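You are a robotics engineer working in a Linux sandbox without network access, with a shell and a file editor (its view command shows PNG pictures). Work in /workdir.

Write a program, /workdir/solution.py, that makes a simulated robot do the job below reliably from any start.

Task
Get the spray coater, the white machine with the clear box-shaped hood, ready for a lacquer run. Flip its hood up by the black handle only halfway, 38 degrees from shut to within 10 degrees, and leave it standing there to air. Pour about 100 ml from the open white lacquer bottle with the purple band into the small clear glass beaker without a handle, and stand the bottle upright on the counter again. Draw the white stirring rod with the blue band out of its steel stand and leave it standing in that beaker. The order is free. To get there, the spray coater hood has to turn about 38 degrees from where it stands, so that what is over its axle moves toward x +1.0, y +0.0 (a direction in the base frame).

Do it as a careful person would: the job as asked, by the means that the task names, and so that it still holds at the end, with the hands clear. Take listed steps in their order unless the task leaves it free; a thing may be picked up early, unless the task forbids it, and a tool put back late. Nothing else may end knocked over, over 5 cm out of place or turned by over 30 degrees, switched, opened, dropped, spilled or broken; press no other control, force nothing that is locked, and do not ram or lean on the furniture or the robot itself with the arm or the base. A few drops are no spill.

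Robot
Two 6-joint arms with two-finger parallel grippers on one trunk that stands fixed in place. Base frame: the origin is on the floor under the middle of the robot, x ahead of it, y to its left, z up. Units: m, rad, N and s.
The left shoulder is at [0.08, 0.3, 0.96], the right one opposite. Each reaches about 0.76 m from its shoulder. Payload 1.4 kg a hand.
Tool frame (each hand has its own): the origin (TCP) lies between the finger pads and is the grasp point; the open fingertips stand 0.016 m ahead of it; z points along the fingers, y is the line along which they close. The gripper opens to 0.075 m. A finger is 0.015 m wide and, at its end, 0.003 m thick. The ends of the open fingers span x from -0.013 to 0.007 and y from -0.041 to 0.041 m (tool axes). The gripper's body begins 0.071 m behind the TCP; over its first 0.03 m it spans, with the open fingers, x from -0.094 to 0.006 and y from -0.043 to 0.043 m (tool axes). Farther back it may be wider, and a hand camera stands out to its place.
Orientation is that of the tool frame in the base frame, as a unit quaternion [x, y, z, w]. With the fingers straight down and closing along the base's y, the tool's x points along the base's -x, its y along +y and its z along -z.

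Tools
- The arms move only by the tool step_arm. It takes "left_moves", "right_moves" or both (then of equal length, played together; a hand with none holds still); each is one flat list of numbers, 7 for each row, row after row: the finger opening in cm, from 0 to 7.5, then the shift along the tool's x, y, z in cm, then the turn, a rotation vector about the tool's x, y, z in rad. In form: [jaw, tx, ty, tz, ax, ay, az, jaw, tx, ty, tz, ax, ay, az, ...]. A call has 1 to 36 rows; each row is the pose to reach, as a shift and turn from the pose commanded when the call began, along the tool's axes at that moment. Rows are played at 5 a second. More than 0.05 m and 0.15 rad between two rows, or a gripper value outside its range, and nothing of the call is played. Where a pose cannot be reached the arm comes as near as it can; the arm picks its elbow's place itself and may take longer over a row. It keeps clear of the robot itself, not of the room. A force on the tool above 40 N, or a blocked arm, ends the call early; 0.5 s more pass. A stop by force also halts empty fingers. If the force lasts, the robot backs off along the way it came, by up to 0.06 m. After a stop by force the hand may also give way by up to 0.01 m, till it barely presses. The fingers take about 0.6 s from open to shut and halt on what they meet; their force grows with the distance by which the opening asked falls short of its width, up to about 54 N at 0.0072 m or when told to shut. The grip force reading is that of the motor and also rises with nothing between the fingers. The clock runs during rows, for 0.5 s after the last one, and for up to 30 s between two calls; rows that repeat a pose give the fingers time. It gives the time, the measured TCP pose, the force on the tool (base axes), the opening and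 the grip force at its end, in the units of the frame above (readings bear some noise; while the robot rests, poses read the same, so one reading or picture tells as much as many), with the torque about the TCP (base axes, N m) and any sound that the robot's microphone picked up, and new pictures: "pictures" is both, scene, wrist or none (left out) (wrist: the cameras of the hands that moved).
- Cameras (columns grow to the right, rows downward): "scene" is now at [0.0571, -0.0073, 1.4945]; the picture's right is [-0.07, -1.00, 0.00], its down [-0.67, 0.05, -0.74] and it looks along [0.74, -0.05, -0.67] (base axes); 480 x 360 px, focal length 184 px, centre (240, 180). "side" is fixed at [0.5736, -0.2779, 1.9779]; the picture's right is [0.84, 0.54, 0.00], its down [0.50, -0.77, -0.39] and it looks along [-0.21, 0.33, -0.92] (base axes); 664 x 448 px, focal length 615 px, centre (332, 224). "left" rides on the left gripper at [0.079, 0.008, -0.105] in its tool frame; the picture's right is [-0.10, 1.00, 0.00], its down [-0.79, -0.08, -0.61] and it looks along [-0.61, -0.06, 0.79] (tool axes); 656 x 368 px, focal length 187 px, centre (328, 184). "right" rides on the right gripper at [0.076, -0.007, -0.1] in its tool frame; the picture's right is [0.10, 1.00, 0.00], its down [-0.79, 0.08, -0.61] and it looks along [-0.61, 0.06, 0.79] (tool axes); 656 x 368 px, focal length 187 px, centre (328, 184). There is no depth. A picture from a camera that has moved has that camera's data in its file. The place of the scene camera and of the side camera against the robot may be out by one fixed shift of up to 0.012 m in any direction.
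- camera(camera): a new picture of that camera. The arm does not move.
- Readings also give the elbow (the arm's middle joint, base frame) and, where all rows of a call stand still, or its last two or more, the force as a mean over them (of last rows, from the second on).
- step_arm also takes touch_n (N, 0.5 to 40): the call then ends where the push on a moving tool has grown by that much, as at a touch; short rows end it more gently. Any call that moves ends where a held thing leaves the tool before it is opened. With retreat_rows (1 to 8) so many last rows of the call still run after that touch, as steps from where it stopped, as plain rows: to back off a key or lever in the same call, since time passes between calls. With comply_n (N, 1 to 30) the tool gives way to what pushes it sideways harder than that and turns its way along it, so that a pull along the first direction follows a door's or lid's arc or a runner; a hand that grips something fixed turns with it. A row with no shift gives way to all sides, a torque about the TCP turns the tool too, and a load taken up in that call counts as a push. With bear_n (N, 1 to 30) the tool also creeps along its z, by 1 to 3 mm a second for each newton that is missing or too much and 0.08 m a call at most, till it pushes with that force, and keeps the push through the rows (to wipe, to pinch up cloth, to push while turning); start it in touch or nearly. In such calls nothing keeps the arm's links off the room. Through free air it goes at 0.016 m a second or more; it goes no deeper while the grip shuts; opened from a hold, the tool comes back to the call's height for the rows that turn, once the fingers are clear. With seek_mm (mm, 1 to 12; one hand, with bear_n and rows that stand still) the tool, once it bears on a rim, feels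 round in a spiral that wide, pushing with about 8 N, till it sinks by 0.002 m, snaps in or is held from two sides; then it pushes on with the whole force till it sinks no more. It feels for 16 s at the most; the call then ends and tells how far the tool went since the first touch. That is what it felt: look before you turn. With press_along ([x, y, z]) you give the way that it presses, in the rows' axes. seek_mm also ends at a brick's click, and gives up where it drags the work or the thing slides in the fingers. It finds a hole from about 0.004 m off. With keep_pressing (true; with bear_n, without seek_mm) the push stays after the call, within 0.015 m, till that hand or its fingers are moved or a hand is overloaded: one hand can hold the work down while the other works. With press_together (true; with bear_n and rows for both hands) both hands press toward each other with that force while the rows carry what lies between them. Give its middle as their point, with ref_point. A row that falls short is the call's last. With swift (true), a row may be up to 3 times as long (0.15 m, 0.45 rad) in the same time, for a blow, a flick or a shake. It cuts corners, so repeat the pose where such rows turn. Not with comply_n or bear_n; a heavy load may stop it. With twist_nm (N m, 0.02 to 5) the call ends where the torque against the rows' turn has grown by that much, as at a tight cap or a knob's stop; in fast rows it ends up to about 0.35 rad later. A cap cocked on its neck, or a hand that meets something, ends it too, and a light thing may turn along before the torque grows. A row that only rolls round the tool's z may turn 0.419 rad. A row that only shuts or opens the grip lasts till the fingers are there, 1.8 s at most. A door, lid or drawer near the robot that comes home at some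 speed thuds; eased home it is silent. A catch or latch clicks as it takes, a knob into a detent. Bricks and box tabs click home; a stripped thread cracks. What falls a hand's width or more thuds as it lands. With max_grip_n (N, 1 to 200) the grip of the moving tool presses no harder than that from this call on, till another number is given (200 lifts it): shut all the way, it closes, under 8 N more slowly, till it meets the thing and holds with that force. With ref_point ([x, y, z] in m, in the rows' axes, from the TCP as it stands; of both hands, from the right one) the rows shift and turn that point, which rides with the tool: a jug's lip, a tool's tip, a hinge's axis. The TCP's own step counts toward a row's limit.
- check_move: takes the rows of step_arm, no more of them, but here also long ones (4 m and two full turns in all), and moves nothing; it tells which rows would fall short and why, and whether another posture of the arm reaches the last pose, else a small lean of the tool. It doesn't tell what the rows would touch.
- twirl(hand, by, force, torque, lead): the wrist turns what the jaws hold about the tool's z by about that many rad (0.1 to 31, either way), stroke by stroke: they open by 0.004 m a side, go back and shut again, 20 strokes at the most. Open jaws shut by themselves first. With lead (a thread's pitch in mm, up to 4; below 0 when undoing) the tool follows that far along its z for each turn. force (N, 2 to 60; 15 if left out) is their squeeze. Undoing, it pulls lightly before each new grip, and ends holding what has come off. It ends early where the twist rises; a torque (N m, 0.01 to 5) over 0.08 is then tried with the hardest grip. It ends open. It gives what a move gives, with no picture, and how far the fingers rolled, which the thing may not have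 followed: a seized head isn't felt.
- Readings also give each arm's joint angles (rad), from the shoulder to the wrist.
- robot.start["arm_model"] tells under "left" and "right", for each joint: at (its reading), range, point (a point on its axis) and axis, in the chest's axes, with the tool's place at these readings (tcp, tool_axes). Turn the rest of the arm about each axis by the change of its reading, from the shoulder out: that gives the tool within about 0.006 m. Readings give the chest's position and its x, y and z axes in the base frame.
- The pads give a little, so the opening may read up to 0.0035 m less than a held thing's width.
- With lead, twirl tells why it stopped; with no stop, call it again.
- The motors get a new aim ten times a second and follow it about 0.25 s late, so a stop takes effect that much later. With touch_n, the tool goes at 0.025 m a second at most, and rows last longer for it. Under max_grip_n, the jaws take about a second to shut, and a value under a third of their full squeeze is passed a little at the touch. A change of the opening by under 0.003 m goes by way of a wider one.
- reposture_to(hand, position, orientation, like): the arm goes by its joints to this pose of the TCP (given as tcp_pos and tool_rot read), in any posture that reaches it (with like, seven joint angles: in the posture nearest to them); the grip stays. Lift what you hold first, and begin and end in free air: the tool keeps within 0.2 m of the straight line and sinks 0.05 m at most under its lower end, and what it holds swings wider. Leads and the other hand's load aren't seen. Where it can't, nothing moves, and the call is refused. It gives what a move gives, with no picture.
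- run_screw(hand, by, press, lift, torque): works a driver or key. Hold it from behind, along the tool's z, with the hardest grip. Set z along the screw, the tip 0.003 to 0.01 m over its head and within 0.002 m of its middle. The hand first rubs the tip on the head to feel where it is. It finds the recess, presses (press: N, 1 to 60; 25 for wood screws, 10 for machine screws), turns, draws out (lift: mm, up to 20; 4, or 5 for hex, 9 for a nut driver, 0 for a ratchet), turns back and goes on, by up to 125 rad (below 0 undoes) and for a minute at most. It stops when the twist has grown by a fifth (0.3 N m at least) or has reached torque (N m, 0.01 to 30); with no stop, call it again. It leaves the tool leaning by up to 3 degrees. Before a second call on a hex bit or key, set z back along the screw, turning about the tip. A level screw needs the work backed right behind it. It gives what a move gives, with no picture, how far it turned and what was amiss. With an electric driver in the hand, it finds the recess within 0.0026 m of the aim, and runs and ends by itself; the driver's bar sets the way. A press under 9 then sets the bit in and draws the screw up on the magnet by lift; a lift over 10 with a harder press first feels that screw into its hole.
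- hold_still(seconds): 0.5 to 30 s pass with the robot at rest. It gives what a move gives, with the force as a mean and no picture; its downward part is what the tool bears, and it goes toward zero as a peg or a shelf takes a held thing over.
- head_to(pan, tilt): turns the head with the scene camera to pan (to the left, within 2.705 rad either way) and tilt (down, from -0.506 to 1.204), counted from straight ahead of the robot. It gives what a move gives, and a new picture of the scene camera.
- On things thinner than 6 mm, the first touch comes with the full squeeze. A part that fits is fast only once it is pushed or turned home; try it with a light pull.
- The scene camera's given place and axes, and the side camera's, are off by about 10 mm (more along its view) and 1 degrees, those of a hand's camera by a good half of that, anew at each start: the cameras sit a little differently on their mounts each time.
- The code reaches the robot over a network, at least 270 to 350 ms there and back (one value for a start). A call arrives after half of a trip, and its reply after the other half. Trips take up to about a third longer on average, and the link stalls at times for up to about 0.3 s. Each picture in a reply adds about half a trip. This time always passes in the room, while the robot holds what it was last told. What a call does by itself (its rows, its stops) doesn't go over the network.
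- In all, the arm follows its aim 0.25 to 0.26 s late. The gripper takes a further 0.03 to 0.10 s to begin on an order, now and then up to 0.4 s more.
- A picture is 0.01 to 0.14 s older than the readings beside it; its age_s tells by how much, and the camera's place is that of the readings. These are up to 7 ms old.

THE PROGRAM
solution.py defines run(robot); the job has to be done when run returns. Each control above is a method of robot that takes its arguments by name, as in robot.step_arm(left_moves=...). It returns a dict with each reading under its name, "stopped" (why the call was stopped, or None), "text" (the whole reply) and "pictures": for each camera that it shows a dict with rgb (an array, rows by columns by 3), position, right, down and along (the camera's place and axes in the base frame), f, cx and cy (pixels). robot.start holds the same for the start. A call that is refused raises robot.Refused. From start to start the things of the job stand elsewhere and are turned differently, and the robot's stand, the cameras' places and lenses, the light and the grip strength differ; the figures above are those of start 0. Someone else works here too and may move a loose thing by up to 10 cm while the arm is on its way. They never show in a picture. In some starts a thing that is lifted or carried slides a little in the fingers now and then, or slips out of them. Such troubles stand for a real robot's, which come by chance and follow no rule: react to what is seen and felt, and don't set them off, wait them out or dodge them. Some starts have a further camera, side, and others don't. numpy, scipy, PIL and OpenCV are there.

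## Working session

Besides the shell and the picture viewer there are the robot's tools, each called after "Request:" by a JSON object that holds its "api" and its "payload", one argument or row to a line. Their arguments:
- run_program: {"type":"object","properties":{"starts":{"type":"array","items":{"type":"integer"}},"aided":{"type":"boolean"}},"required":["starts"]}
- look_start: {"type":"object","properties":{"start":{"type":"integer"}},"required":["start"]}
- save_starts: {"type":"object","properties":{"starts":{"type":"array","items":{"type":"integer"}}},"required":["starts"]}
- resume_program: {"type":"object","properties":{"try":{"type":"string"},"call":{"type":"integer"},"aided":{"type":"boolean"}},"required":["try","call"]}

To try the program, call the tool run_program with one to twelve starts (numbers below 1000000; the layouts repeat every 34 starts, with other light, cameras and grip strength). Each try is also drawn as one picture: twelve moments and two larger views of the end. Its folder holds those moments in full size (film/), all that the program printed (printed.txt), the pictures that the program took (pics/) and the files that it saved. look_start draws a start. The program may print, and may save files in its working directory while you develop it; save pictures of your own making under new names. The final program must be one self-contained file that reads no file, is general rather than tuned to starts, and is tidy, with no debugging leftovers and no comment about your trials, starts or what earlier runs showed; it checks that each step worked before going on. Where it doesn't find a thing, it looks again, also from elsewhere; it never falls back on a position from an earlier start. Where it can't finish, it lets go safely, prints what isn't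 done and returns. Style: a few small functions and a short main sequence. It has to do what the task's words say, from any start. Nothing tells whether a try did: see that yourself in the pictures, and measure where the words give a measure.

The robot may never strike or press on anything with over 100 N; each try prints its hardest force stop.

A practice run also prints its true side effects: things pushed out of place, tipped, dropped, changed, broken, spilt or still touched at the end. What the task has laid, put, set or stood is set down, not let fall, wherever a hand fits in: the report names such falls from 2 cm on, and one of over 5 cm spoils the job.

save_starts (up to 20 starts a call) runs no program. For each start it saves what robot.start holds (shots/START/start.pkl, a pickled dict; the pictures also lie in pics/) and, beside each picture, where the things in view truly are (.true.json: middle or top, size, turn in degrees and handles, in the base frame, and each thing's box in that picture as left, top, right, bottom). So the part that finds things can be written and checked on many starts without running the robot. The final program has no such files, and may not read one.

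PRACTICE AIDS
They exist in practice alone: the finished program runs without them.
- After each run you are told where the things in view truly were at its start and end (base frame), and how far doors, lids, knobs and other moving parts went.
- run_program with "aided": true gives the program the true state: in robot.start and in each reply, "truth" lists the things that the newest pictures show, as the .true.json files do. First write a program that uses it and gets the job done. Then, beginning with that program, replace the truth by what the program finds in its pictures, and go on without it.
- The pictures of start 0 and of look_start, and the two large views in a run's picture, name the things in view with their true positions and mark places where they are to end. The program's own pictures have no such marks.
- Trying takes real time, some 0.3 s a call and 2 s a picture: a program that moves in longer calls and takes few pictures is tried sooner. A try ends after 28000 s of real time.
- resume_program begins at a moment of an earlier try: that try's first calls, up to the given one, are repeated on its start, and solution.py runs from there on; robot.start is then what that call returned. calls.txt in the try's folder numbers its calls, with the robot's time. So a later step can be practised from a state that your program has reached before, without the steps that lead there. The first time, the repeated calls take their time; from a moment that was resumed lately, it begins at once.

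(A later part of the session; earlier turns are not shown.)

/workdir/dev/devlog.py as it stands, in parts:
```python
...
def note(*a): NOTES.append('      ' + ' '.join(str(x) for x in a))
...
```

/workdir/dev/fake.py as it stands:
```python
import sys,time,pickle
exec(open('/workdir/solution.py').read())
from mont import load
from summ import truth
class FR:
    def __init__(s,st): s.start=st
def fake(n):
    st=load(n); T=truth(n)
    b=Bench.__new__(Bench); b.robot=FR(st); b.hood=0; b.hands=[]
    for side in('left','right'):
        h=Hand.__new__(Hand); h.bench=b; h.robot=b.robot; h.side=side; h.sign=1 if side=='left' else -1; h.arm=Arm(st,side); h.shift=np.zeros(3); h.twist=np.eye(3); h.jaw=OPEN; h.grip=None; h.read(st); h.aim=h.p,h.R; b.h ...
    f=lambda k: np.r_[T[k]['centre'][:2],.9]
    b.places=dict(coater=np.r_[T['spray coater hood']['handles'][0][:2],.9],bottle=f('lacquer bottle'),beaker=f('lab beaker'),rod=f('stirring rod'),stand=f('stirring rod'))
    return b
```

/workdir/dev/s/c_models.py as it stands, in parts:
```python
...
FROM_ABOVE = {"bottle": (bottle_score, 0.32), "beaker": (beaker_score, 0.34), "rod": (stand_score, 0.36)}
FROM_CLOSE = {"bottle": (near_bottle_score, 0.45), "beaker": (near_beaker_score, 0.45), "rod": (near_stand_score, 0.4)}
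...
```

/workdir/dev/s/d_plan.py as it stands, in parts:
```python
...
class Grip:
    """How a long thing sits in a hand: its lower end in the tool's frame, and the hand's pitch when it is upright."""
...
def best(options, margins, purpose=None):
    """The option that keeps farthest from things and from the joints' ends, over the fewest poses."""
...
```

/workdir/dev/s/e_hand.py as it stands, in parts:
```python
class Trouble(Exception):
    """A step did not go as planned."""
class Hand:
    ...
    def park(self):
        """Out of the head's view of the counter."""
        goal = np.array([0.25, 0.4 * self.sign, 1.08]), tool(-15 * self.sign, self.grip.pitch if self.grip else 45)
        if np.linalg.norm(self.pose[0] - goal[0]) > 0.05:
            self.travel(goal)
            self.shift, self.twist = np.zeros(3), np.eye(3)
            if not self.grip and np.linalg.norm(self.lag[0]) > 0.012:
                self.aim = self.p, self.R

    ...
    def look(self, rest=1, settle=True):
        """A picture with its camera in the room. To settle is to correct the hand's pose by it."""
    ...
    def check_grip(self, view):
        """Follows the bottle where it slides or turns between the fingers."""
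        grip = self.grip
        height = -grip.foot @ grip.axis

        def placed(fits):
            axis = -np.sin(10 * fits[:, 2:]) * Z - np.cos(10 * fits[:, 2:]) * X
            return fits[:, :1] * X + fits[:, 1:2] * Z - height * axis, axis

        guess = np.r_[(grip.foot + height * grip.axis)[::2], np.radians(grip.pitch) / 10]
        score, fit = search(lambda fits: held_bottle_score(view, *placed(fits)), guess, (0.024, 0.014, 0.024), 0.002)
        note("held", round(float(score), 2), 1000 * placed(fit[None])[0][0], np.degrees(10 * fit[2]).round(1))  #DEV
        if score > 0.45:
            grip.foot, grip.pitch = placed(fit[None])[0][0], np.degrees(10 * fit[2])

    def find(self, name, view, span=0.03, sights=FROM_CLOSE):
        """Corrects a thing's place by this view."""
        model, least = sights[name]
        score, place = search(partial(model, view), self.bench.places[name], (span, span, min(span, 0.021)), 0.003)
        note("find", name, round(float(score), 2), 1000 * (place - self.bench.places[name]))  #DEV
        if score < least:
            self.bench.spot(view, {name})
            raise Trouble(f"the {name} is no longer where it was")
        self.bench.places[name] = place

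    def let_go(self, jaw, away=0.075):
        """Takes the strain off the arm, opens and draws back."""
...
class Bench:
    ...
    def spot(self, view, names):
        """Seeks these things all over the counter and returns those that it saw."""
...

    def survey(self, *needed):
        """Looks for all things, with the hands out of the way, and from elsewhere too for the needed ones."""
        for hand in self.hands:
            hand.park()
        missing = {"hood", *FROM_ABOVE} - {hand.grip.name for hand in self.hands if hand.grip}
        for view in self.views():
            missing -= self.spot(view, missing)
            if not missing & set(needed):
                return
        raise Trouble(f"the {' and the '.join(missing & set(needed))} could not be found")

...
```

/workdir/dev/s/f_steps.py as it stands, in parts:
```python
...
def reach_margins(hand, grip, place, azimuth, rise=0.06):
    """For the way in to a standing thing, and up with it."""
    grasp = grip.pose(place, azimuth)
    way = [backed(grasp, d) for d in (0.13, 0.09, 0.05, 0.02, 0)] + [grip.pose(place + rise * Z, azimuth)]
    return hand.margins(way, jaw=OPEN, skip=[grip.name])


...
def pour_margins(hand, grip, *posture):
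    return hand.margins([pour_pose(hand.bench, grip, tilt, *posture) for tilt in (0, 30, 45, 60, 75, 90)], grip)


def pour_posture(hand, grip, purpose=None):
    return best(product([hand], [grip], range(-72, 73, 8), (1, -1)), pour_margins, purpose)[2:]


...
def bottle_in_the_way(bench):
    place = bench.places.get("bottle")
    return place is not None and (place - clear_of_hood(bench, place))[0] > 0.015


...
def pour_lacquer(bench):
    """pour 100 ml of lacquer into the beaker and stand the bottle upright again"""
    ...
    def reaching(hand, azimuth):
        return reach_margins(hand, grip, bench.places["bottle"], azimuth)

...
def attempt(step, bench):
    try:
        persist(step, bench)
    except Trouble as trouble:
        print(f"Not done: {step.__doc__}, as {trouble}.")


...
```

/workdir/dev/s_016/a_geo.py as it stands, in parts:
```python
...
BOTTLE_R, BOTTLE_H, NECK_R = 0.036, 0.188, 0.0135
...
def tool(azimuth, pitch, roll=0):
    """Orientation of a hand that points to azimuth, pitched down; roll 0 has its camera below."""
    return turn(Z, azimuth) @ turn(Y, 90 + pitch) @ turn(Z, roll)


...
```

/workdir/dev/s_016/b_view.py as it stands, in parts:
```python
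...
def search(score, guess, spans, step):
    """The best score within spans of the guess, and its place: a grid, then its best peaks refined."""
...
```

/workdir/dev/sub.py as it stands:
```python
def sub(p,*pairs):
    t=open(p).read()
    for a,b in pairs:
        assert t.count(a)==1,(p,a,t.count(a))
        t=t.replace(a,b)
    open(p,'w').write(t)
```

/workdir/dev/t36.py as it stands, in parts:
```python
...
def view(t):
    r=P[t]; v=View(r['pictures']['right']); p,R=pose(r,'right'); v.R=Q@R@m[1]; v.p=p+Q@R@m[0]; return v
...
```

```bash
cd /workdir/dev; cat s/f_steps.py; cat build.sh devlog.py sub.py ns.py
```

```text
def unfold(bench):
    """Lifts the hands from beside the counter and looks over it."""
    for hand in bench.hands:
        hand.move((np.array([0.26, hand.p[1], 1.0]), tool(0, 85)), pace=0.04, loose=True)
    bench.find_coater()
    bench.survey()


def hood_pose(hand, angle, shut, raised, roll):
    """A hand on the near half of the handle. Its azimuth and pitch change with the angle, so as to stay in reach."""
    azimuth, pitch = shut + np.subtract(raised, shut) * angle / HOOD_ANGLE
    return hand.bench.handle(angle) + 0.018 * hand.sign * Y, turn(Y, pitch) @ tool(azimuth * hand.sign, 0, roll)


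def hood_margins(hand, *posture):
    way = [hood_pose(hand, angle, *posture) for angle in np.linspace(hand.bench.hood, HOOD_ANGLE + 2, 5)]
    return hand.margins([backed(way[0], distance) for distance in (0.11, 0.07, 0.03)] + way, jaw=0.035, skip=["hood"])


def swing_hood(hand, *posture):
    """Turns the hood in strokes. Each ends with the hand just bearing it, and the readings then tell its angle."""
    bench, hinge = hand.bench, hand.bench.places["coater"] + HINGE

    def bearing():
        x, _, z = hand.pose[0] - hinge
        return np.degrees(np.arctan2(z, -x))

    def aims(angles, push):
        p, R = map(np.array, zip(*[hood_pose(hand, angle, *posture) for angle in angles]))
        return list(zip(*hand.arm.strain(p - hand.shift, hand.twist.T @ R, push * unit(np.cross(Y, p - hinge)))))

    hand.shift = hood_pose(hand, bench.hood, *posture)[0] - hand.p
    zero, drag = bearing() - bench.hood, HOOD_DRAG
    for _ in range(5):
        stroke = np.clip(HOOD_ANGLE + 1 - bench.hood, -13.5, 13.5)
        angles = bench.hood + stroke * np.array([0, 0.25, 0.5, 0.75, 1, 1, 1, 1])
        way = aims(angles, HOOD_WEIGHT + np.sign(stroke) * drag) + aims(angles[-1:], HOOD_WEIGHT)
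        hand.play(between([hand.aim] + way, 0.012, 0.04))
        bench.hood = bearing() - zero
        note("hood", bench.hood.round(1), "aim", angles[-1].round(1), "drag", drag)  #DEV
        if abs(HOOD_ANGLE - bench.hood) < 3 or hand.opening < 0.005:
            return
        drag += 1.5 * (np.sign(stroke) * (angles[-1] - bench.hood) > 2)


def raise_hood(bench):
    """raise the hood halfway"""
    bench.survey("hood")
    if abs(bench.hood - HOOD_ANGLE) < 5:
        return
    shut, raised = product((0, 12), (0, 12, 24)), product((-25, -12), (-10, -18))
    hand, *posture = best(product(bench.hands, shut, raised, (90, -90)), hood_margins, "reach the handle")
    hand.jaw, grasp = 0.035, hood_pose(hand, bench.hood, *posture)
    hand.travel(backed(grasp, 0.11))
    for distance in (0.055, 0.004):
        hand.look()
        hand.move(backed(grasp, distance), pace=0.012)
    try:
        hand.set_jaw(0, force=35)
        if not 0.005 < hand.opening < 0.02:
            raise Trouble("the fingers missed the handle")
        swing_hood(hand, *posture)
    finally:
        hand.set_jaw(0.032)
        p, R = hand.pose
        away = unit(R[:, 2] * (-1, -1, 0)) + 0.15 * Z
        hand.move((p + 0.004 * Z, R), (p + 0.004 * Z + 0.08 * away, R), pace=0.007, loose=True)
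    bench.survey("hood")
    if abs(bench.hood - HOOD_ANGLE) > 5:
        raise Trouble(f"the hood stands at {bench.hood:.0f} degrees")


def pour_pose(bench, grip, tilt, azimuth, side):
    """The bottle tips sideways from the hand, and its lip comes over the beaker as it does."""
    toward, tilts = azimuth + 82 * side, (0, 30, 45, 60, 72, 88)
    along = np.interp(tilt, tilts, (-0.1, -0.06, -0.03, -0.015, -0.012, -0.012))
    above = np.interp(tilt, tilts, (0.14, 0.12, 0.105, 0.085, 0.071, 0.065))
    lip = bench.places["beaker"] + along * heading(toward) + (BEAKER_H + above) * Z
    lean = turn(heading(toward + 90), tilt)
    return grip.pose(lip - lean @ (BOTTLE_H * Z + NECK_R * heading(toward)), azimuth, lean)


def reach_margins(hand, grip, place, azimuth, rise=0.06):
    """For the way in to a standing thing, and up with it."""
    grasp = grip.pose(place, azimuth)
    way = [backed(grasp, d) for d in (0.13, 0.09, 0.05, 0.02, 0)] + [grip.pose(place + rise * Z, azimuth)]
    return hand.margins(way, jaw=OPEN, skip=[grip.name])


def take(hand, grip, azimuth, jaw, stops, lift=0.0):
    """Closes in on a standing thing, looking at it from each stop, and grips it."""
    def grasp():
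        return grip.pose(hand.bench.places[grip.name] + lift * Z, azimuth)

    hand.jaw = jaw
    hand.travel(backed(grasp(), stops[0]))
    for stop in (*stops[1:], 0):
        hand.find(grip.name, hand.look())
        hand.move(backed(grasp(), stop), pace=0.012)
    hand.set_jaw(0)
    hand.picture()  #DEV
    if abs(hand.opening - grip.jaw) > 0.006:
        hand.let_go(jaw)
        raise Trouble(f"the fingers missed the {grip.name}")
    hand.grip = grip


def pour_margins(hand, grip, *posture):
    return hand.margins([pour_pose(hand.bench, grip, tilt, *posture) for tilt in (0, 30, 45, 60, 75, 90)], grip)


def pour_posture(hand, grip, purpose=None):
    return best(product([hand], [grip], range(-72, 73, 8), (1, -1)), pour_margins, purpose)[2:]


def pour(bench, hand):
    """Tips the bottle a little at a time while the hand's camera watches the lacquer rise."""
    posture, tilt, rise = pour_posture(hand, hand.grip, "pour"), 0, 0
    hand.travel(pour_pose(bench, hand.grip, 0, *posture))
    try:
        for tilt in (0, 30, 45):
            hand.move(pour_pose(bench, hand.grip, tilt, *posture))
        view = hand.look()
        hand.find("beaker", view)
        bench.level = lacquer_level(view, bench.places["beaker"])
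        while bench.level + 0.1 * rise < LEVEL - 0.001:
            tilt += 5 if tilt < 60 else np.clip((LEVEL - bench.level - 0.5 * rise) / 0.006, 0.1, 2.5)
            if tilt > 100:
                raise Trouble("the bottle is empty")
            hand.move(pour_pose(bench, hand.grip, tilt, *posture), pace=0.012)
            view = hand.look(rest=6 if bench.level else 2, settle=False)
            if not bench.level:
                hand.find("beaker", view, 0.009)
            rise = lacquer_level(view, bench.places["beaker"]) - bench.level
            note("tilt", round(tilt, 1), "level", round(1000 * (bench.level + rise), 1))  #DEV
            if rise < -0.008:
                raise Trouble("the lacquer in the beaker is no longer seen")
            bench.level += rise
    finally:
        for back in (65, 45, 30, 0):
            if back < tilt and hand.grip:
                hand.move(pour_pose(bench, hand.grip, back, *posture), pace=0.03)
                if back == 65: note("back", lacquer_level(hand.look(settle=False), bench.places["beaker"]))  #DEV


def clear_of_hood(bench, place):
    """The nearest place where the rising hood passes a bottle."""
    x, y, _ = place - bench.places["coater"]
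    return place - max(x + 0.065, 0) * (abs(y) < 0.21 and bench.hood < 25) * X


def bottle_in_the_way(bench):
    place = bench.places.get("bottle")
    return place is not None and (place - clear_of_hood(bench, place))[0] > 0.015


def put_bottle(bench, hand, azimuth):
    """Stands the bottle where it stood, or as near to it as there is room."""
    def has_room(place):
        return min(*reach_margins(hand, grip, place, azimuth), *hand.margins([grip.pose(place + 0.03 * Z, azimuth)], grip)) > 0

    grip = hand.grip
    places = [clear_of_hood(bench, bench.places["bottle"] + aside * Y) for aside in (0, -0.05, 0.05, -0.1, 0.1)]
    place = bench.places["bottle"] = next(filter(has_room, places), places[0])
    hand.travel(grip.pose(place + 0.04 * Z, azimuth))
    hand.look(settle=False)
    for height in (0.025, 0.012):
        hand.move(grip.pose(place + height * Z, azimuth), pace=0.01)
    hand.move(grip.pose(place - 0.004 * Z, azimuth), pace=0.006, loose=True)
    hand.let_go(OPEN)


def pour_lacquer(bench):
    """pour 100 ml of lacquer into the beaker and stand the bottle upright again"""
    bench.survey("bottle", "beaker")
    if bench.level > LEVEL - 0.005:
        return

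    def reaching(hand, azimuth):
        return reach_margins(hand, grip, bench.places["bottle"], azimuth)

    def margins(hand, azimuth):
        return np.r_[reaching(hand, azimuth), pour_margins(hand, grip, *pour_posture(hand, grip))]

    grip = Grip("bottle", 0.105, 9, 2 * BOTTLE_R)
    plans = [best(product([hand], range(-70, 71, 10)), reaching) for hand in bench.hands]
    hand, azimuth = best(plans, margins, "take the bottle and pour")
    take(hand, grip, azimuth, OPEN, (0.13, 0.06))
    errors = hand.shift, hand.twist
    try:
        for _ in range(2):
            hand.move(grip.pose(bench.places["bottle"] + 0.055 * Z, azimuth), pace=0.012)
        hand.look(settle=False)
        persist(pour, bench, hand)
    finally:
        if hand.grip:
            hand.shift, hand.twist = errors
            persist(put_bottle, bench, hand, azimuth)
    bench.survey("bottle")


def dip_rod(bench, hand):
    """Looks at the beaker, lowers the rod into it with a lean toward the hand, and lets go."""
    grip = hand.grip

    def dipping(azimuth, lean):
        way = (0, 0.125), (0.0002, 0.08), (0.0007, 0.025), (0.0008, 0.002)
        return [grip.pose(bench.places["beaker"] + along * lean * heading(azimuth) + height * Z, azimuth,
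                          turn(heading(azimuth + 90), -lean)) for along, height in way]

    def watching(azimuth, back, height):
        return grip.pose(bench.places["beaker"] - back * heading(azimuth) + height * Z, azimuth)

    def margins(azimuth, lean, *lookout):
        room = np.r_[hand.margins([watching(azimuth, *lookout)], grip), hand.margins(dipping(azimuth, lean), jaw=0.03, skip=["rod"])]
        return room - 0.0005 * (lean - 12) - 0.1 * (lookout[1] - 0.05)

    options = [(azimuth, lean, *lookout) for azimuth, lean, lookout in
               product(range(-60, 61, 15), (12, 22), ((0.1, 0.05), (0.13, 0.05), (0.19, 0.125)))]
    azimuth, lean, *lookout = best(options, margins, "put the rod into the beaker")
    hand.travel(watching(azimuth, *lookout))
    hand.find("beaker", hand.look(), sights=FROM_ABOVE)
    hand.travel(dipping(azimuth, lean)[0])
    for pose in dipping(azimuth, lean):
        hand.move(pose, pace=0.012)
    hand.picture()  #DEV
    hand.let_go(0.03, away=0.11)
    bench.places["rod"] = bench.places["beaker"] - 0.075 * heading(azimuth)


def lay_rod(bench, hand):
    """Lays the rod on a free part of the counter."""
    def laying(x, y, azimuth):
        foot = bench.places["coater"] + (x, y, 0)
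        return [hand.grip.pose(foot + height * Z, azimuth, turn(heading(azimuth + 90), lean))
                for height, lean in ((0.12, 60), (0.06, 75), (0.014, 78))]

    options = product((-0.17, -0.12), np.arange(-0.25, 0.3, 0.05), range(-90, 91, 30))
    way = laying(*best(options, lambda *option: hand.margins(laying(*option), hand.grip), "lay the rod down"))
    hand.travel(way[0])
    hand.move(*way, pace=0.01)
    hand.let_go(0.03)


def stand_rod(bench):
    """stand the stirring rod in the beaker"""
    bench.survey("rod", "beaker")
    grip = Grip("rod", 0.14, 38, 2 * ROD_R)
    hand, azimuth = best(product(bench.hands, range(-60, 61, 15)), lambda hand, azimuth: reach_margins(hand, grip, bench.places["rod"], azimuth, 0.11), "reach the rod")
    take(hand, grip, azimuth, 0.045, (0.13, 0.07), 0.008)
    foot = hand.pose[0] + hand.pose[1] @ grip.foot
    for height in (0.02, 0.05, 0.1):
        hand.move(grip.pose(foot + height * Z, azimuth), pace=0.01)
    try:
        persist(dip_rod, bench, hand)
    finally:
        if hand.grip:
            persist(lay_rod, bench, hand)
    beaker = bench.places["beaker"]
    score, top = search(partial(leaning_rod_score, hand.look(), beaker), beaker + 0.18 * Z, (0.09, 0.09, 0.021), 0.003)
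    note("leaning", round(float(score), 2), 1000 * (top - beaker))  #DEV
    if score < 0.5:
        raise Trouble("the rod does not stand in the beaker")


def persist(step, bench, *others):
    """Tries a step up to four times, with a new look at the counter in between."""
    for _ in range(3):
        try:
            return step(bench, *others)
        except Trouble as trouble:
            print(f"Trying again, as {trouble}.")
            note("TROUBLE", trouble)  #DEV
            if others and not others[0].grip:
                raise
            bench.survey()
    return step(bench, *others)


def attempt(step, bench):
    try:
        persist(step, bench)
    except Trouble as trouble:
        print(f"Not done: {step.__doc__}, as {trouble}.")


def run(robot):
    robot = Logged(robot)  #DEV
    bench = Bench(robot)
    try:
        unfold(bench)
    except Trouble as trouble:
        print(f"Nothing is done, as {trouble}.")
        return
    if bottle_in_the_way(bench):
        attempt(pour_lacquer, bench)
    for step in (raise_hood, pour_lacquer, stand_rod, raise_hood):
        attempt(step, bench)
    robot.dump()  #DEV
#!/bin/bash
cd /workdir/dev
if [ "$1" = final ]; then cat s/*.py | grep -v '#DEV' > ../solution.py; else cat s/*.py devlog.py > ../solution.py; fi
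python3 -m py_compile ../solution.py && wc -l ../solution.py


import pickle, sys, time, traceback
np.set_printoptions(precision=1, suppress=True, linewidth=200)
NOTES, LOG = [], []
def where():
    f = sys._getframe(2); names = []
    while f and f.f_code.co_name != 'run':
        if f.f_code.co_name not in ('play', 'call', '<lambda>'): names.append(f.f_code.co_name)
        f = f.f_back
    return '/'.join(names[::-1])
def note(*a): NOTES.append('      ' + ' '.join(str(x) for x in a))
def trace(h, r):
    NOTES.append('%3d t%.0f %s %s p%s lag%s sag%s op%.1f %s' % (len(LOG), r['t'], where(), h.side[0], (1000 * h.p).round().astype(int), (1000 * h.lag[0]).round().astype(int), np.degrees(rotvec(h.lag[1])), 1000 * h.opening,
        (r['stopped'] or '') + ''.join(l for l in r['text'].split('\n') if 'as far as' in l or 'sound' in l or 'heard' in l)))
class Logged:
    def __init__(s, robot):
        s.robot = robot; s.start = robot.start; s.Refused = robot.Refused; LOG.append(('start', robot.start)); s.t0 = time.process_time()
    def __getattr__(s, n):
        def call(**k):
            try: r = getattr(s.robot, n)(**k)
            except Exception: s.dump(); raise
            LOG.append((where(), r)); return r
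        return call
    def dump(s):
        pickle.dump(LOG, open('log.pkl', 'wb')); open('notes.txt', 'w').write('\n'.join(NOTES) + '\ncpu %.0f\n' % (time.process_time() - s.t0))
def sub(p,*pairs):
    t=open(p).read()
    for a,b in pairs:
        assert t.count(a)==1,(p,a,t.count(a))
        t=t.replace(a,b)
    open(p,'w').write(t)
import sys,re
# compact summary of the notes of runs
for run in sys.argv[1:]:
    print('==',run); out=[]; lv=[]
    for l in open(f'../runs/{run}/notes.txt'):
        l=l.rstrip()
        m=re.match(r'\s*(\d+) t\d+ (\S+)',l)
        if m:
            last=m[1]
            if 'stopped' in l or 'heard' in l or 'as far' in l: out.append('!'+last+' '+m[2][-30:]+l[l.index(' op'):][:60])
            continue
        w=l.split()
        if not w: continue
        if w[0]=='tilt': lv.append(f'{w[1]}:{w[3]}'); continue
        if w[0]=='back': out.append('LV '+' '.join(lv[-7:])+' back %.1f'%(1000*float(w[1]))); lv=[]
        elif w[0] in('hood','leaning','TROUBLE','cpu'): out.append(last+':'+' '.join(w)[:60])
        elif w[0]=='plan' and w[1]!='move': out.append(' '.join(w))
        elif w[0]=='find' and (not lv or float(w[2])<.42): out.append(last+':'+' '.join(w[1:]))
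    print(' | '.join(out))
```

```bash
cd /workdir/dev; sed -n '/^def pour_lacquer/,/^def dip_rod/p' s_016/f_steps.py; cat t62.py; cat pt.py; cat wp.py; ls ../runs | tail -20
```

```text
def pour_lacquer(bench):
    """pour 100 ml of lacquer into the beaker and stand the bottle upright again"""
    bench.survey("bottle", "beaker")
    if bench.level > LEVEL - 0.005:
        return

    def reaching(hand, grip, azimuth):
        return reach_margins(hand, grip, bench.places["bottle"], azimuth)

    def margins(hand, grip, azimuth):
        return np.r_[reaching(hand, grip, azimuth), pour_margins(hand, grip, *pour_posture(hand, grip))] - 0.008 * (grip.pitch < 20)

    grips = Grip("bottle", 0.08, 20, 2 * BOTTLE_R), Grip("bottle", 0.1, 12, 2 * BOTTLE_R)
    plans = [best(product([hand], [grip], range(-70, 71, 10)), reaching) for hand in bench.hands for grip in grips]
    hand, grip, azimuth = best(plans, margins, "take the bottle and pour")
    take(hand, grip, azimuth, OPEN, (0.13, 0.06))
    errors = hand.shift, hand.twist
    try:
        for _ in range(2):
            hand.move(grip.pose(bench.places["bottle"] + 0.055 * Z, azimuth), pace=0.012)
        hand.look(settle=False)
        persist(pour, bench, hand)
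    finally:
        if hand.grip:
            hand.shift, hand.twist = errors
            put_bottle(hand, azimuth)
    bench.survey("bottle")


def dip_rod(bench, hand):
from fake import *
for n in map(int,sys.argv[1:]):
    bench=fake(n); bench.hood=38; out=[]
    for h,p in ((0.08,20),(0.085,17)):
        grip=Grip("bottle",h,p,2*BOTTLE_R); res=[]
        for hand in bench.hands:
            f=lambda hand,grip,az: reach_margins(hand,grip,bench.places["bottle"],az)
            o=best(product([hand],[grip],range(-70,71,10)),f); po=pour_posture(hand,grip)
            res.append('%s az%d %d p%s %d'%(hand.side[0],o[2],1000*f(*o).min(),po,1000*pour_margins(hand,grip,*po).min()))
        out.append(' ; '.join(res))
    print(n,' || '.join(out),flush=True)
# pour trace against truth
import sys,re
from mont import *
for run in sys.argv[1:]:
    L=loadlog(run); out=[]; last=0
    for l in open(f'../runs/{run}/notes.txt'):
        m=re.match(r'\s*(\d+) t\d+ ',l)
        if m: last=int(m[1]); continue
        w=l.split()
        if w and w[0]=='held': held=' '.join(w[1:])
        if w and w[0] in('tilt','back'):
            T={t['name']:t for t in L[last-1][1].get('truth',[])}; b=T.get('lacquer bottle'); k=T.get('lab beaker')
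            d=(1000*(np.array(b['centre'])-k['centre'])).round() if b and k else ''
            out.append(f"{last} {' '.join(w)[:26]} true {b and b['tilt']} {d} held {held}")
    print(run); print('\n'.join(out))
# wp.py COLS run:i run:i ... -> wrist/scene pictures of log entries (notes index)
import sys
from mont import *
ims=[]; C={}
for a in sys.argv[2:]:
    run,i=a.split(':'); L=C.setdefault(run,None) or loadlog(run); C[run]=L
    w,r=L[int(i)-1]; k,p=list(r['pictures'].items())[0]; im=p['rgb'] if k=='scene' else p['rgb'][::-1,::-1]
    im=np.ascontiguousarray(im); cv2.putText(im,a[-12:],(4,14),0,0.5,(255,255,0),1); ims.append(im)
save('/tmp/a.png',mont(ims,int(sys.argv[1])))
010_start26
011_start26
012_start26
013_start0
013_start26
013_start6
014_start0
014_start14
014_start26
015_start0
016_start1
016_start13
016_start16
016_start2
016_start5
016_start7
017_start41
017_start69
017_start74
017_start82
```

```bash
cd /workdir/dev; cp -r s s_017; cat > /tmp/ed.py <<'EOF'
import sys; sys.path.insert(0,'/workdir/dev')
from sub import sub
sub('s/e_hand.py',
('''        goal = np.array([0.25, 0.4 * self.sign, 1.08]), tool(-15 * self.sign, self.grip.pitch if self.grip else 45)
''','''        x, pitch = (0.34, self.grip.pitch) if self.grip else (0.25, 45)
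        goal = np.array([x, 0.41 * self.sign, 1.08]), tool(-15 * self.sign, pitch)
'''),
('if score > 0.45:\n            grip.foot','if score > 0.38:\n            grip.foot'),
('''    def find(self, name, view, span=0.03, sights=FROM_CLOSE):
        """Corrects a thing's place by this view."""
        model, least = sights[name]
        score, place = search(partial(model, view), self.bench.places[name], (span, span, min(span, 0.021)), 0.003)
        note("find", name, round(float(score), 2), 1000 * (place - self.bench.places[name]))  #DEV
        if score < least:
            self.bench.spot(view, {name})
            raise Trouble(f"the {name} is no longer where it was")
        self.bench.places[name] = place

''',''),
('''    def survey(self, *needed):''','''    def find(self, name, view, span=0.11, sights=FROM_CLOSE):
        """Corrects a thing's place by a hand's view."""
        (model, least), expected = sights[name], self.places[name]
        score, place = search(partial(model, view), expected, (span, span, min(span, 0.018)), 0.003)
        note("find", name, round(float(score), 2), 1000 * (place - expected))  #DEV
        if score < least:
            raise Trouble(f"the {name} is no longer where it was")
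        self.places[name] = place
        if np.linalg.norm((place - expected)[:2]) > 0.035:
            raise Trouble(f"the {name} has been moved")

    def survey(self, *needed):'''),
)
sub('s/f_steps.py',
('hand.find(grip.name, hand.look())','hand.bench.find(grip.name, hand.look())'),
('for tilt in (0, 30, 45):\n            hand.move','for tilt in (0, 30, 45, 58):\n            hand.move'),
('hand.find("beaker", view)\n','bench.find("beaker", view)\n'),
('tilt += 5 if tilt < 60 else np.clip','tilt += np.clip'),
('''            if not bench.level:
                hand.find("beaker", view, 0.009)
''','''            bench.find("beaker", view, 0.009)
'''),
('hand.find("beaker", hand.look(), sights=FROM_ABOVE)','bench.find("beaker", hand.look(), sights=FROM_ABOVE)'),
('''    def reaching(hand, azimuth):
        return reach_margins(hand, grip, bench.places["bottle"], azimuth)

    def margins(hand, azimuth):
        return np.r_[reaching(hand, azimuth), pour_margins(hand, grip, *pour_posture(hand, grip))]

    grip = Grip("bottle", 0.105, 9, 2 * BOTTLE_R)
    plans = [best(product([hand], range(-70, 71, 10)), reaching) for hand in bench.hands]
    hand, azimuth = best(plans, margins, "take the bottle and pour")
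''','''    def reaching(hand, grip, azimuth):
        return reach_margins(hand, grip, bench.places["bottle"], azimuth)

    def margins(hand, grip, azimuth):
        liking = 0.1 if grip is grips[0] else 0.008
        return np.r_[reaching(hand, grip, azimuth), pour_margins(hand, grip, *pour_posture(hand, grip)), liking]

    grips = Grip("bottle", 0.08, 20, 2 * BOTTLE_R), Grip("bottle", 0.105, 9, 2 * BOTTLE_R)
    plans = [best(product([hand], [grip], range(-70, 71, 10)), reaching) for hand in bench.hands for grip in grips]
    hand, grip, azimuth = best(plans, margins, "take the bottle and pour")
'''),
('''        return
    shut, raised =''','''        return
    if bottle_in_the_way(bench):
        pour_lacquer(bench)
    shut, raised ='''),
('''    if bottle_in_the_way(bench):
        attempt(pour_lacquer, bench)
''',''),
)
EOF
python3 /tmp/ed.py && ./build.sh; grep -n '"stand"' s/*.py
```

```text
984 ../solution.py
s/d_plan.py:19:         "stand": [(0.028, 0.008), (0.01, STAND_H)], "rod": [(0.005, ROD_L + 0.01)]}
s/e_hand.py:206:            self.places["stand"] = self.places["rod"]
```

Request:
{"api": "run_program", "payload": {
  "starts": [211,205,210,212,218,220],
  "aided": true
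}}

```text
start 211: the program ran to its end; ended at 229 s after 97 calls; force stops 0; side effects: none; picture: runs/018_start211/film.png
truly, at the start (base frame, m): spray coater hood middle [0.727, 0.02, 1.112], turned to -0.0 degrees (shut 0.0, open 75.0); lacquer bottle middle [0.555, -0.213, 0.994], turned 29.0 degrees; lab beaker middle [0.556, 0.167, 0.947], turned -180.0 degrees; wash counter top [0.5, -0.15, 0.9], turned -90.0 degrees; stirring rod middle [0.445, 0.228, 1.008], turned -180.0 degrees; stirring rod stand middle [0.445, 0.228, 0.937], turned -180.0 degrees; lid middle [0.52, -0.31, 0.908], turned -180.0 degrees; potting mould middle [0.5, 0.536, 0.925], turned -90.0 degrees; spray coater power switch middle [0.603, 0.152, 0.946], turned to -7.0 degrees (shut -7.0, open 7.0); spray coater start button middle [0.604, 0.104, 0.946], slid to -0.0 (shut 0.0, open 0.003); spray coater stop button middle [0.604, 0.054, 0.946], slid to -0.0 (shut 0.0, open 0.003); vacuum chamber pump switch middle [0.633, 0.502, 0.943], turned to -7.0 degrees (shut -7.0, open 7.0); wash cupboard second door middle [0.41, 0.315, 0.493], turned to 0.0 degrees (shut 0.0, open 95.0); vacuum chamber power switch middle [0.633, 0.546, 0.943], turned to -7.0 degrees (shut -7.0, open 7.0); wash cupboard third door middle [0.41, -0.175, 0.493], turned to 0.0 degrees (shut 0.0, open 95.0); ultraviolet curing box power switch middle [0.713, -0.361, 1.048], turned to -7.0 degrees (shut -7.0, open 7.0)
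truly, at the end (base frame, m): spray coater hood middle [0.727, 0.02, 1.226], turned to 35.9 degrees (shut 0.0, open 75.0); lacquer bottle middle [0.555, -0.213, 0.994], turned 29.0 degrees; lab beaker middle [0.556, 0.167, 0.947], turned -180.0 degrees; wash counter top [0.5, -0.15, 0.9], turned -90.0 degrees; stirring rod middle [0.529, 0.167, 0.991], turned -177.0 degrees; stirring rod stand middle [0.445, 0.228, 0.937], turned 180.0 degrees; potting mould middle [0.5, 0.536, 0.925], turned -90.0 degrees; lid middle [0.52, -0.31, 0.908], turned -180.0 degrees; measuring jug middle [0.5, 0.695, 0.972], turned -90.0 degrees; vacuum chamber pump switch middle [0.633, 0.502, 0.943], turned to -7.0 degrees (shut -7.0, open 7.0); vacuum chamber power switch middle [0.633, 0.546, 0.943], turned to -7.0 degrees (shut -7.0, open 7.0); spray coater power switch middle [0.603, 0.152, 0.946], turned to -7.0 degrees (shut -7.0, open 7.0)
truly, parts that move: spray coater hood turns from 0 (shut) to 75 (open) degrees: -0 at the start, -0 to 36 on the way, 35.9 at the end; spray coater power switch turns from -7 (shut) to 7 (open) degrees: -7 at the start, -7 to -7 on the way, -7 at the end; spray coater start button slides from 0 (shut) to 3 (open) mm: -0 at the start, -0 to -0 on the way, -0 at the end; spray coater stop button slides from 0 (shut) to 3 (open) mm: -0 at the start, -0 to -0 on the way, -0 at the end; vacuum chamber pump switch turns from -7 (shut) to 7 (open) degrees: -7 at the start, -7 to -7 on the way, -7 at the end; wash cupboard second door turns from 0 (shut) to 95 (open) degrees: 0 at the start, 0 to 0 on the way, 0 at the end; vacuum chamber power switch turns from -7 (shut) to 7 (open) degrees: -7 at the start, -7 to -7 on the way, -7 at the end; wash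 cupboard third door turns from 0 (shut) to 95 (open) degrees: 0 at the start, 0 to 0 on the way, 0 at the end

start 205: the program ran to its end; ended at 214 s after 97 calls; force stops 0; side effects: none; picture: runs/018_start205/film.png
truly, at the start (base frame, m): spray coater hood middle [0.727, 0.07, 1.112], turned to -0.0 degrees (shut 0.0, open 75.0); lacquer bottle middle [0.473, -0.14, 0.994], turned 142.0 degrees; lab beaker middle [0.444, -0.017, 0.947], turned -127.0 degrees; wash counter top [0.5, -0.1, 0.9], turned -90.0 degrees; stirring rod middle [0.445, 0.181, 1.008], turned -180.0 degrees; stirring rod stand middle [0.445, 0.181, 0.937], turned -180.0 degrees; lid middle [0.52, -0.26, 0.908], turned -180.0 degrees; potting mould middle [0.5, 0.489, 0.925], turned -90.0 degrees; spray coater power switch middle [0.603, 0.202, 0.946], turned to -7.0 degrees (shut -7.0, open 7.0); spray coater stop button middle [0.604, 0.104, 0.946], slid to -0.0 (shut 0.0, open 0.003); wash cupboard second door middle [0.41, 0.365, 0.493], turned to 0.0 degrees (shut 0.0, open 95.0); measuring jug middle [0.5, 0.649, 0.972], turned -90.0 degrees; ultraviolet curing box power switch middle [0.713, -0.311, 1.048], turned to -7.0 degrees (shut -7.0, open 7.0); wash cupboard third door middle [0.41, -0.125, 0.493], turned to 0.0 degrees (shut 0.0, open 95.0); circuit board middle [0.5, -0.7, 0.908], turned -180.0 degrees
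truly, at the end (base frame, m): spray coater hood middle [0.73, 0.07, 1.234], turned to 38.6 degrees (shut 0.0, open 75.0); lacquer bottle middle [0.472, -0.14, 0.994], turned 142.0 degrees; lab beaker middle [0.444, -0.017, 0.947], turned -127.0 degrees; wash counter top [0.5, -0.1, 0.9], turned -90.0 degrees; stirring rod middle [0.418, -0.013, 0.992], turned -174.0 degrees; stirring rod stand middle [0.445, 0.181, 0.937], turned 180.0 degrees; spray coater stop button middle [0.604, 0.104, 0.946], slid to -0.0 (shut 0.0, open 0.003); spray coater start button middle [0.604, 0.154, 0.946], slid to -0.0 (shut 0.0, open 0.003); lid middle [0.52, -0.26, 0.908], turned -180.0 degrees; spray coater power switch middle [0.603, 0.202, 0.946], turned to -7.0 degrees (shut -7.0, open 7.0); circuit board middle [0.5, -0.7, 0.908], turned -180.0 degrees
truly, parts that move: spray coater hood turns from 0 (shut) to 75 (open) degrees: -0 at the start, -0 to 38.6 on the way, 38.6 at the end; spray coater power switch turns from -7 (shut) to 7 (open) degrees: -7 at the start, -7 to -7 on the way, -7 at the end; spray coater stop button slides from 0 (shut) to 3 (open) mm: -0 at the start, -0 to -0 on the way, -0 at the end; wash cupboard second door turns from 0 (shut) to 95 (open) degrees: 0 at the start, 0 to 0 on the way, 0 at the end; ultraviolet curing box power switch turns from -7 (shut) to 7 (open) degrees: -7 at the start, -7 to -7 on the way, -7 at the end; wash cupboard third door turns from 0 (shut) to 95 (open) degrees: 0 at the start, 0 to 0 on the way, 0 at the end; spray coater nozzle slides from 0 (shut) to 140 (open) mm: 0 at the start, 0 to 0 on the way, 0 at the end; spray coater dip tube slides from 0 (shut) to 210 (open) mm: 210 at the start, 210 to 210 on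 the way, 210 at the end
Trying again, as there is no room to move.
Not done: raise the hood halfway, as there is no room to move.

start 210: the program ran to its end; ended at 231 s after 99 calls; force stops 0; side effects: none; picture: runs/018_start210/film.png
truly, at the start (base frame, m): spray coater hood middle [0.777, 0.07, 1.112], turned to -0.0 degrees (shut 0.0, open 75.0); lacquer bottle middle [0.53, -0.164, 0.994], turned -58.0 degrees; lab beaker middle [0.578, -0.05, 0.947], turned -113.0 degrees; wash counter top [0.55, -0.1, 0.9], turned -90.0 degrees; stirring rod middle [0.495, 0.175, 1.008], turned -180.0 degrees; stirring rod stand middle [0.495, 0.175, 0.937], turned -180.0 degrees; lid middle [0.57, -0.26, 0.908], turned -180.0 degrees; potting mould middle [0.55, 0.483, 0.925], turned -90.0 degrees; spray coater power switch middle [0.653, 0.202, 0.946], turned to -7.0 degrees (shut -7.0, open 7.0); spray coater start button middle [0.654, 0.154, 0.946], slid to -0.0 (shut 0.0, open 0.003); spray coater stop button middle [0.654, 0.104, 0.946], slid to -0.0 (shut 0.0, open 0.003); vacuum chamber pump switch middle [0.683, 0.552, 0.943], turned to -7.0 degrees (shut -7.0, open 7.0); measuring jug middle [0.55, 0.643, 0.972], turned -90.0 degrees; ultraviolet curing box power switch middle [0.763, -0.311, 1.048], turned to -7.0 degrees (shut -7.0, open 7.0); wash cupboard second door middle [0.46, 0.365, 0.493], turned to 0.0 degrees (shut 0.0, open 95.0); vacuum chamber power switch middle [0.683, 0.596, 0.943], turned to -7.0 degrees (shut -7.0, open 7.0)
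truly, at the end (base frame, m): spray coater hood middle [0.777, 0.07, 1.225], turned to 35.6 degrees (shut 0.0, open 75.0); lacquer bottle middle [0.527, -0.163, 0.994], turned -46.0 degrees; lab beaker middle [0.578, -0.05, 0.947], turned -113.0 degrees; wash counter top [0.55, -0.1, 0.9], turned -90.0 degrees; stirring rod middle [0.554, -0.042, 0.991], turned 159.0 degrees; potting mould middle [0.55, 0.483, 0.925], turned -90.0 degrees; stirring rod stand middle [0.495, 0.175, 0.937], turned -180.0 degrees; lid middle [0.57, -0.26, 0.908], turned -180.0 degrees; measuring jug middle [0.55, 0.643, 0.972], turned -90.0 degrees
truly, parts that move: spray coater hood turns from 0 (shut) to 75 (open) degrees: -0 at the start, -0 to 35.7 on the way, 35.6 at the end; spray coater power switch turns from -7 (shut) to 7 (open) degrees: -7 at the start, -7 to -7 on the way, -7 at the end; spray coater start button slides from 0 (shut) to 3 (open) mm: -0 at the start, -0 to -0 on the way, -0 at the end; spray coater stop button slides from 0 (shut) to 3 (open) mm: -0 at the start, -0 to -0 on the way, -0 at the end; vacuum chamber pump switch turns from -7 (shut) to 7 (open) degrees: -7 at the start, -7 to -7 on the way, -7 at the end; ultraviolet curing box power switch turns from -7 (shut) to 7 (open) degrees: -7 at the start, -7 to -7 on the way, -7 at the end; wash cupboard second door turns from 0 (shut) to 95 (open) degrees: 0 at the start, 0 to 0 on the way, 0 at the end; vacuum chamber power switch turns from -7 (shut) to 7 (open) degrees: -7 at the start, -7 to -7 on the way, -7 at the end

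start 212: the program ran to its end; ended at 214 s after 97 calls; force stops 0; side effects: none; picture: runs/018_start212/film.png
truly, at the start (base frame, m): spray coater hood middle [0.727, 0.12, 1.112], turned to -0.0 degrees (shut 0.0, open 75.0); lacquer bottle middle [0.467, -0.025, 0.994], turned 157.0 degrees; lab beaker middle [0.552, 0.202, 0.947], turned 142.0 degrees; wash counter top [0.5, -0.05, 0.9], turned -90.0 degrees; stirring rod middle [0.445, 0.309, 1.008], turned -180.0 degrees; stirring rod stand middle [0.445, 0.309, 0.937], turned -180.0 degrees; lid middle [0.52, -0.21, 0.908], turned -180.0 degrees; spray coater power switch middle [0.603, 0.252, 0.946], turned to -7.0 degrees (shut -7.0, open 7.0); spray coater stop button middle [0.604, 0.154, 0.946], slid to -0.0 (shut 0.0, open 0.003); circuit board middle [0.5, -0.65, 0.908], turned -180.0 degrees; potting mould middle [0.5, 0.617, 0.925], turned -90.0 degrees; ultraviolet curing box power switch middle [0.713, -0.261, 1.048], turned to -7.0 degrees (shut -7.0, open 7.0); ultraviolet curing box start button middle [0.714, -0.308, 1.048], slid to -0.0 (shut 0.0, open 0.003); wash cupboard second door middle [0.41, 0.415, 0.493], turned to 0.0 degrees (shut 0.0, open 95.0); ultraviolet curing box stop button middle [0.714, -0.356, 1.048], slid to -0.0 (shut 0.0, open 0.003)
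truly, at the end (base frame, m): spray coater hood middle [0.73, 0.12, 1.232], turned to 37.9 degrees (shut 0.0, open 75.0); lacquer bottle middle [0.468, -0.023, 0.994], turned 157.0 degrees; lab beaker middle [0.552, 0.202, 0.947], turned 141.0 degrees; wash counter top [0.5, -0.05, 0.9], turned -90.0 degrees; stirring rod middle [0.526, 0.202, 0.991], turned 176.0 degrees; stirring rod stand middle [0.445, 0.309, 0.937], turned 180.0 degrees; potting mould middle [0.5, 0.617, 0.925], turned -90.0 degrees; lid middle [0.52, -0.21, 0.908], turned -180.0 degrees; circuit board middle [0.5, -0.65, 0.908], turned -180.0 degrees; spray coater power switch middle [0.603, 0.252, 0.946], turned to -7.0 degrees (shut -7.0, open 7.0)
truly, parts that move: spray coater hood turns from 0 (shut) to 75 (open) degrees: -0 at the start, -0 to 37.9 on the way, 37.9 at the end; spray coater power switch turns from -7 (shut) to 7 (open) degrees: -7 at the start, -7 to -7 on the way, -7 at the end; spray coater stop button slides from 0 (shut) to 3 (open) mm: -0 at the start, -0 to -0 on the way, -0 at the end; ultraviolet curing box power switch turns from -7 (shut) to 7 (open) degrees: -7 at the start, -7 to -7 on the way, -7 at the end; ultraviolet curing box start button slides from 0 (shut) to 3 (open) mm: -0 at the start, -0 to -0 on the way, -0 at the end; wash cupboard second door turns from 0 (shut) to 95 (open) degrees: 0 at the start, 0 to 0 on the way, 0 at the end; ultraviolet curing box stop button slides from 0 (shut) to 3 (open) mm: -0 at the start, -0 to -0 on the way, -0 at the end; vacuum chamber pump switch turns from -7 (shut) to 7 (open) degrees: -7 at the start, -7 to -7 on the way, -7 at the end

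start 218: the program ran to its end; ended at 229 s after 99 calls; force stops 0; side effects: none; picture: runs/018_start218/film.png
truly, at the start (base frame, m): spray coater hood middle [0.727, 0.02, 1.112], turned to -0.0 degrees (shut 0.0, open 75.0); lacquer bottle middle [0.478, -0.16, 0.994], turned 118.0 degrees; lab beaker middle [0.561, 0.133, 0.947], turned 159.0 degrees; wash counter top [0.5, -0.15, 0.9], turned -90.0 degrees; stirring rod middle [0.445, 0.205, 1.008], turned -180.0 degrees; stirring rod stand middle [0.445, 0.205, 0.937], turned -180.0 degrees; lid middle [0.52, -0.31, 0.908], turned -180.0 degrees; potting mould middle [0.5, 0.513, 0.925], turned -90.0 degrees; spray coater power switch middle [0.603, 0.152, 0.946], turned to -7.0 degrees (shut -7.0, open 7.0); spray coater start button middle [0.604, 0.104, 0.946], slid to -0.0 (shut 0.0, open 0.003); spray coater stop button middle [0.604, 0.054, 0.946], slid to -0.0 (shut 0.0, open 0.003); vacuum chamber pump switch middle [0.633, 0.502, 0.943], turned to -7.0 degrees (shut -7.0, open 7.0); wash cupboard second door middle [0.41, 0.315, 0.493], turned to 0.0 degrees (shut 0.0, open 95.0); vacuum chamber power switch middle [0.633, 0.546, 0.943], turned to -7.0 degrees (shut -7.0, open 7.0); wash cupboard third door middle [0.41, -0.175, 0.493], turned to 0.0 degrees (shut 0.0, open 95.0); measuring jug middle [0.5, 0.673, 0.972], turned -90.0 degrees
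truly, at the end (base frame, m): spray coater hood middle [0.73, 0.02, 1.234], turned to 38.6 degrees (shut 0.0, open 75.0); lacquer bottle middle [0.48, -0.162, 0.994], turned 114.0 degrees; lab beaker middle [0.561, 0.133, 0.947], turned 159.0 degrees; stirring rod middle [0.534, 0.132, 0.991], turned -169.0 degrees; potting mould middle [0.5, 0.513, 0.925], turned -90.0 degrees; stirring rod stand middle [0.445, 0.205, 0.937], turned 180.0 degrees; lid middle [0.52, -0.31, 0.908], turned -180.0 degrees; measuring jug middle [0.5, 0.673, 0.972], turned -90.0 degrees; vacuum chamber pump switch middle [0.633, 0.502, 0.943], turned to -7.0 degrees (shut -7.0, open 7.0); vacuum chamber power switch middle [0.633, 0.546, 0.943], turned to -7.0 degrees (shut -7.0, open 7.0)
truly, parts that move: spray coater hood turns from 0 (shut) to 75 (open) degrees: -0 at the start, -0 to 38.6 on the way, 38.6 at the end; spray coater power switch turns from -7 (shut) to 7 (open) degrees: -7 at the start, -7 to -7 on the way, -7 at the end; spray coater start button slides from 0 (shut) to 3 (open) mm: -0 at the start, -0 to -0 on the way, -0 at the end; spray coater stop button slides from 0 (shut) to 3 (open) mm: -0 at the start, -0 to -0 on the way, -0 at the end; vacuum chamber pump switch turns from -7 (shut) to 7 (open) degrees: -7 at the start, -7 to -7 on the way, -7 at the end; wash cupboard second door turns from 0 (shut) to 95 (open) degrees: 0 at the start, 0 to 0 on the way, 0 at the end; vacuum chamber power switch turns from -7 (shut) to 7 (open) degrees: -7 at the start, -7 to -7 on the way, -7 at the end; wash cupboard third door turns from 0 (shut) to 95 (open) degrees: 0 at the start, 0 to 0 on the way, 0 at the end

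start 220: the program ran to its end; ended at 234 s after 99 calls; force stops 0; side effects: none; picture: runs/018_start220/film.png
truly, at the start (base frame, m): spray coater hood middle [0.727, 0.12, 1.112], turned to -0.0 degrees (shut 0.0, open 75.0); lacquer bottle middle [0.483, -0.107, 0.994], turned -83.0 degrees; lab beaker middle [0.556, 0.287, 0.947], turned 71.0 degrees; wash counter top [0.5, -0.05, 0.9], turned -90.0 degrees; stirring rod middle [0.445, 0.33, 1.008], turned -180.0 degrees; stirring rod stand middle [0.445, 0.33, 0.937], turned -180.0 degrees; lid middle [0.52, -0.21, 0.908], turned -180.0 degrees; spray coater power switch middle [0.603, 0.252, 0.946], turned to -7.0 degrees (shut -7.0, open 7.0); spray coater start button middle [0.604, 0.204, 0.946], slid to -0.0 (shut 0.0, open 0.003); spray coater stop button middle [0.604, 0.154, 0.946], slid to -0.0 (shut 0.0, open 0.003); circuit board middle [0.5, -0.65, 0.908], turned -180.0 degrees; ultraviolet curing box power switch middle [0.713, -0.261, 1.048], turned to -7.0 degrees (shut -7.0, open 7.0); ultraviolet curing box start button middle [0.714, -0.308, 1.048], slid to -0.0 (shut 0.0, open 0.003); wash cupboard second door middle [0.41, 0.415, 0.493], turned to 0.0 degrees (shut 0.0, open 95.0); potting mould middle [0.5, 0.638, 0.925], turned -90.0 degrees; ultraviolet curing box stop button middle [0.714, -0.356, 1.048], slid to -0.0 (shut 0.0, open 0.003)
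truly, at the end (base frame, m): spray coater hood middle [0.729, 0.12, 1.229], turned to 37.1 degrees (shut 0.0, open 75.0); lacquer bottle middle [0.483, -0.107, 0.994], turned -87.0 degrees; lab beaker middle [0.556, 0.287, 0.947], turned 71.0 degrees; wash counter top [0.5, -0.05, 0.9], turned -90.0 degrees; stirring rod middle [0.532, 0.284, 0.991], turned -166.0 degrees; stirring rod stand middle [0.445, 0.33, 0.937], turned 180.0 degrees; potting mould middle [0.5, 0.638, 0.925], turned -90.0 degrees; lid middle [0.52, -0.21, 0.908], turned -180.0 degrees; spray coater power switch middle [0.603, 0.252, 0.946], turned to -7.0 degrees (shut -7.0, open 7.0); circuit board middle [0.5, -0.65, 0.908], turned -180.0 degrees; spray coater start button middle [0.604, 0.204, 0.946], slid to -0.0 (shut 0.0, open 0.003); vacuum chamber pump switch middle [0.633, 0.602, 0.943], turned to -7.0 degrees (shut -7.0, open 7.0); spray coater stop button middle [0.604, 0.154, 0.946], slid to -0.0 (shut 0.0, open 0.003)
truly, parts that move: spray coater hood turns from 0 (shut) to 75 (open) degrees: -0 at the start, -0 to 37.1 on the way, 37.1 at the end; spray coater power switch turns from -7 (shut) to 7 (open) degrees: -7 at the start, -7 to -7 on the way, -7 at the end; spray coater start button slides from 0 (shut) to 3 (open) mm: -0 at the start, -0 to -0 on the way, -0 at the end; spray coater stop button slides from 0 (shut) to 3 (open) mm: -0 at the start, -0 to -0 on the way, -0 at the end; ultraviolet curing box power switch turns from -7 (shut) to 7 (open) degrees: -7 at the start, -7 to -7 on the way, -7 at the end; ultraviolet curing box start button slides from 0 (shut) to 3 (open) mm: -0 at the start, -0 to -0 on the way, -0 at the end; wash cupboard second door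 turns from 0 (shut) to 95 (open) degrees: 0 at the start, 0 to 0 on the way, 0 at the end; ultraviolet curing box stop button slides from 0 (shut) to 3 (open) mm: -0 at the start, -0 to -0 on the way, -0 at the end
```

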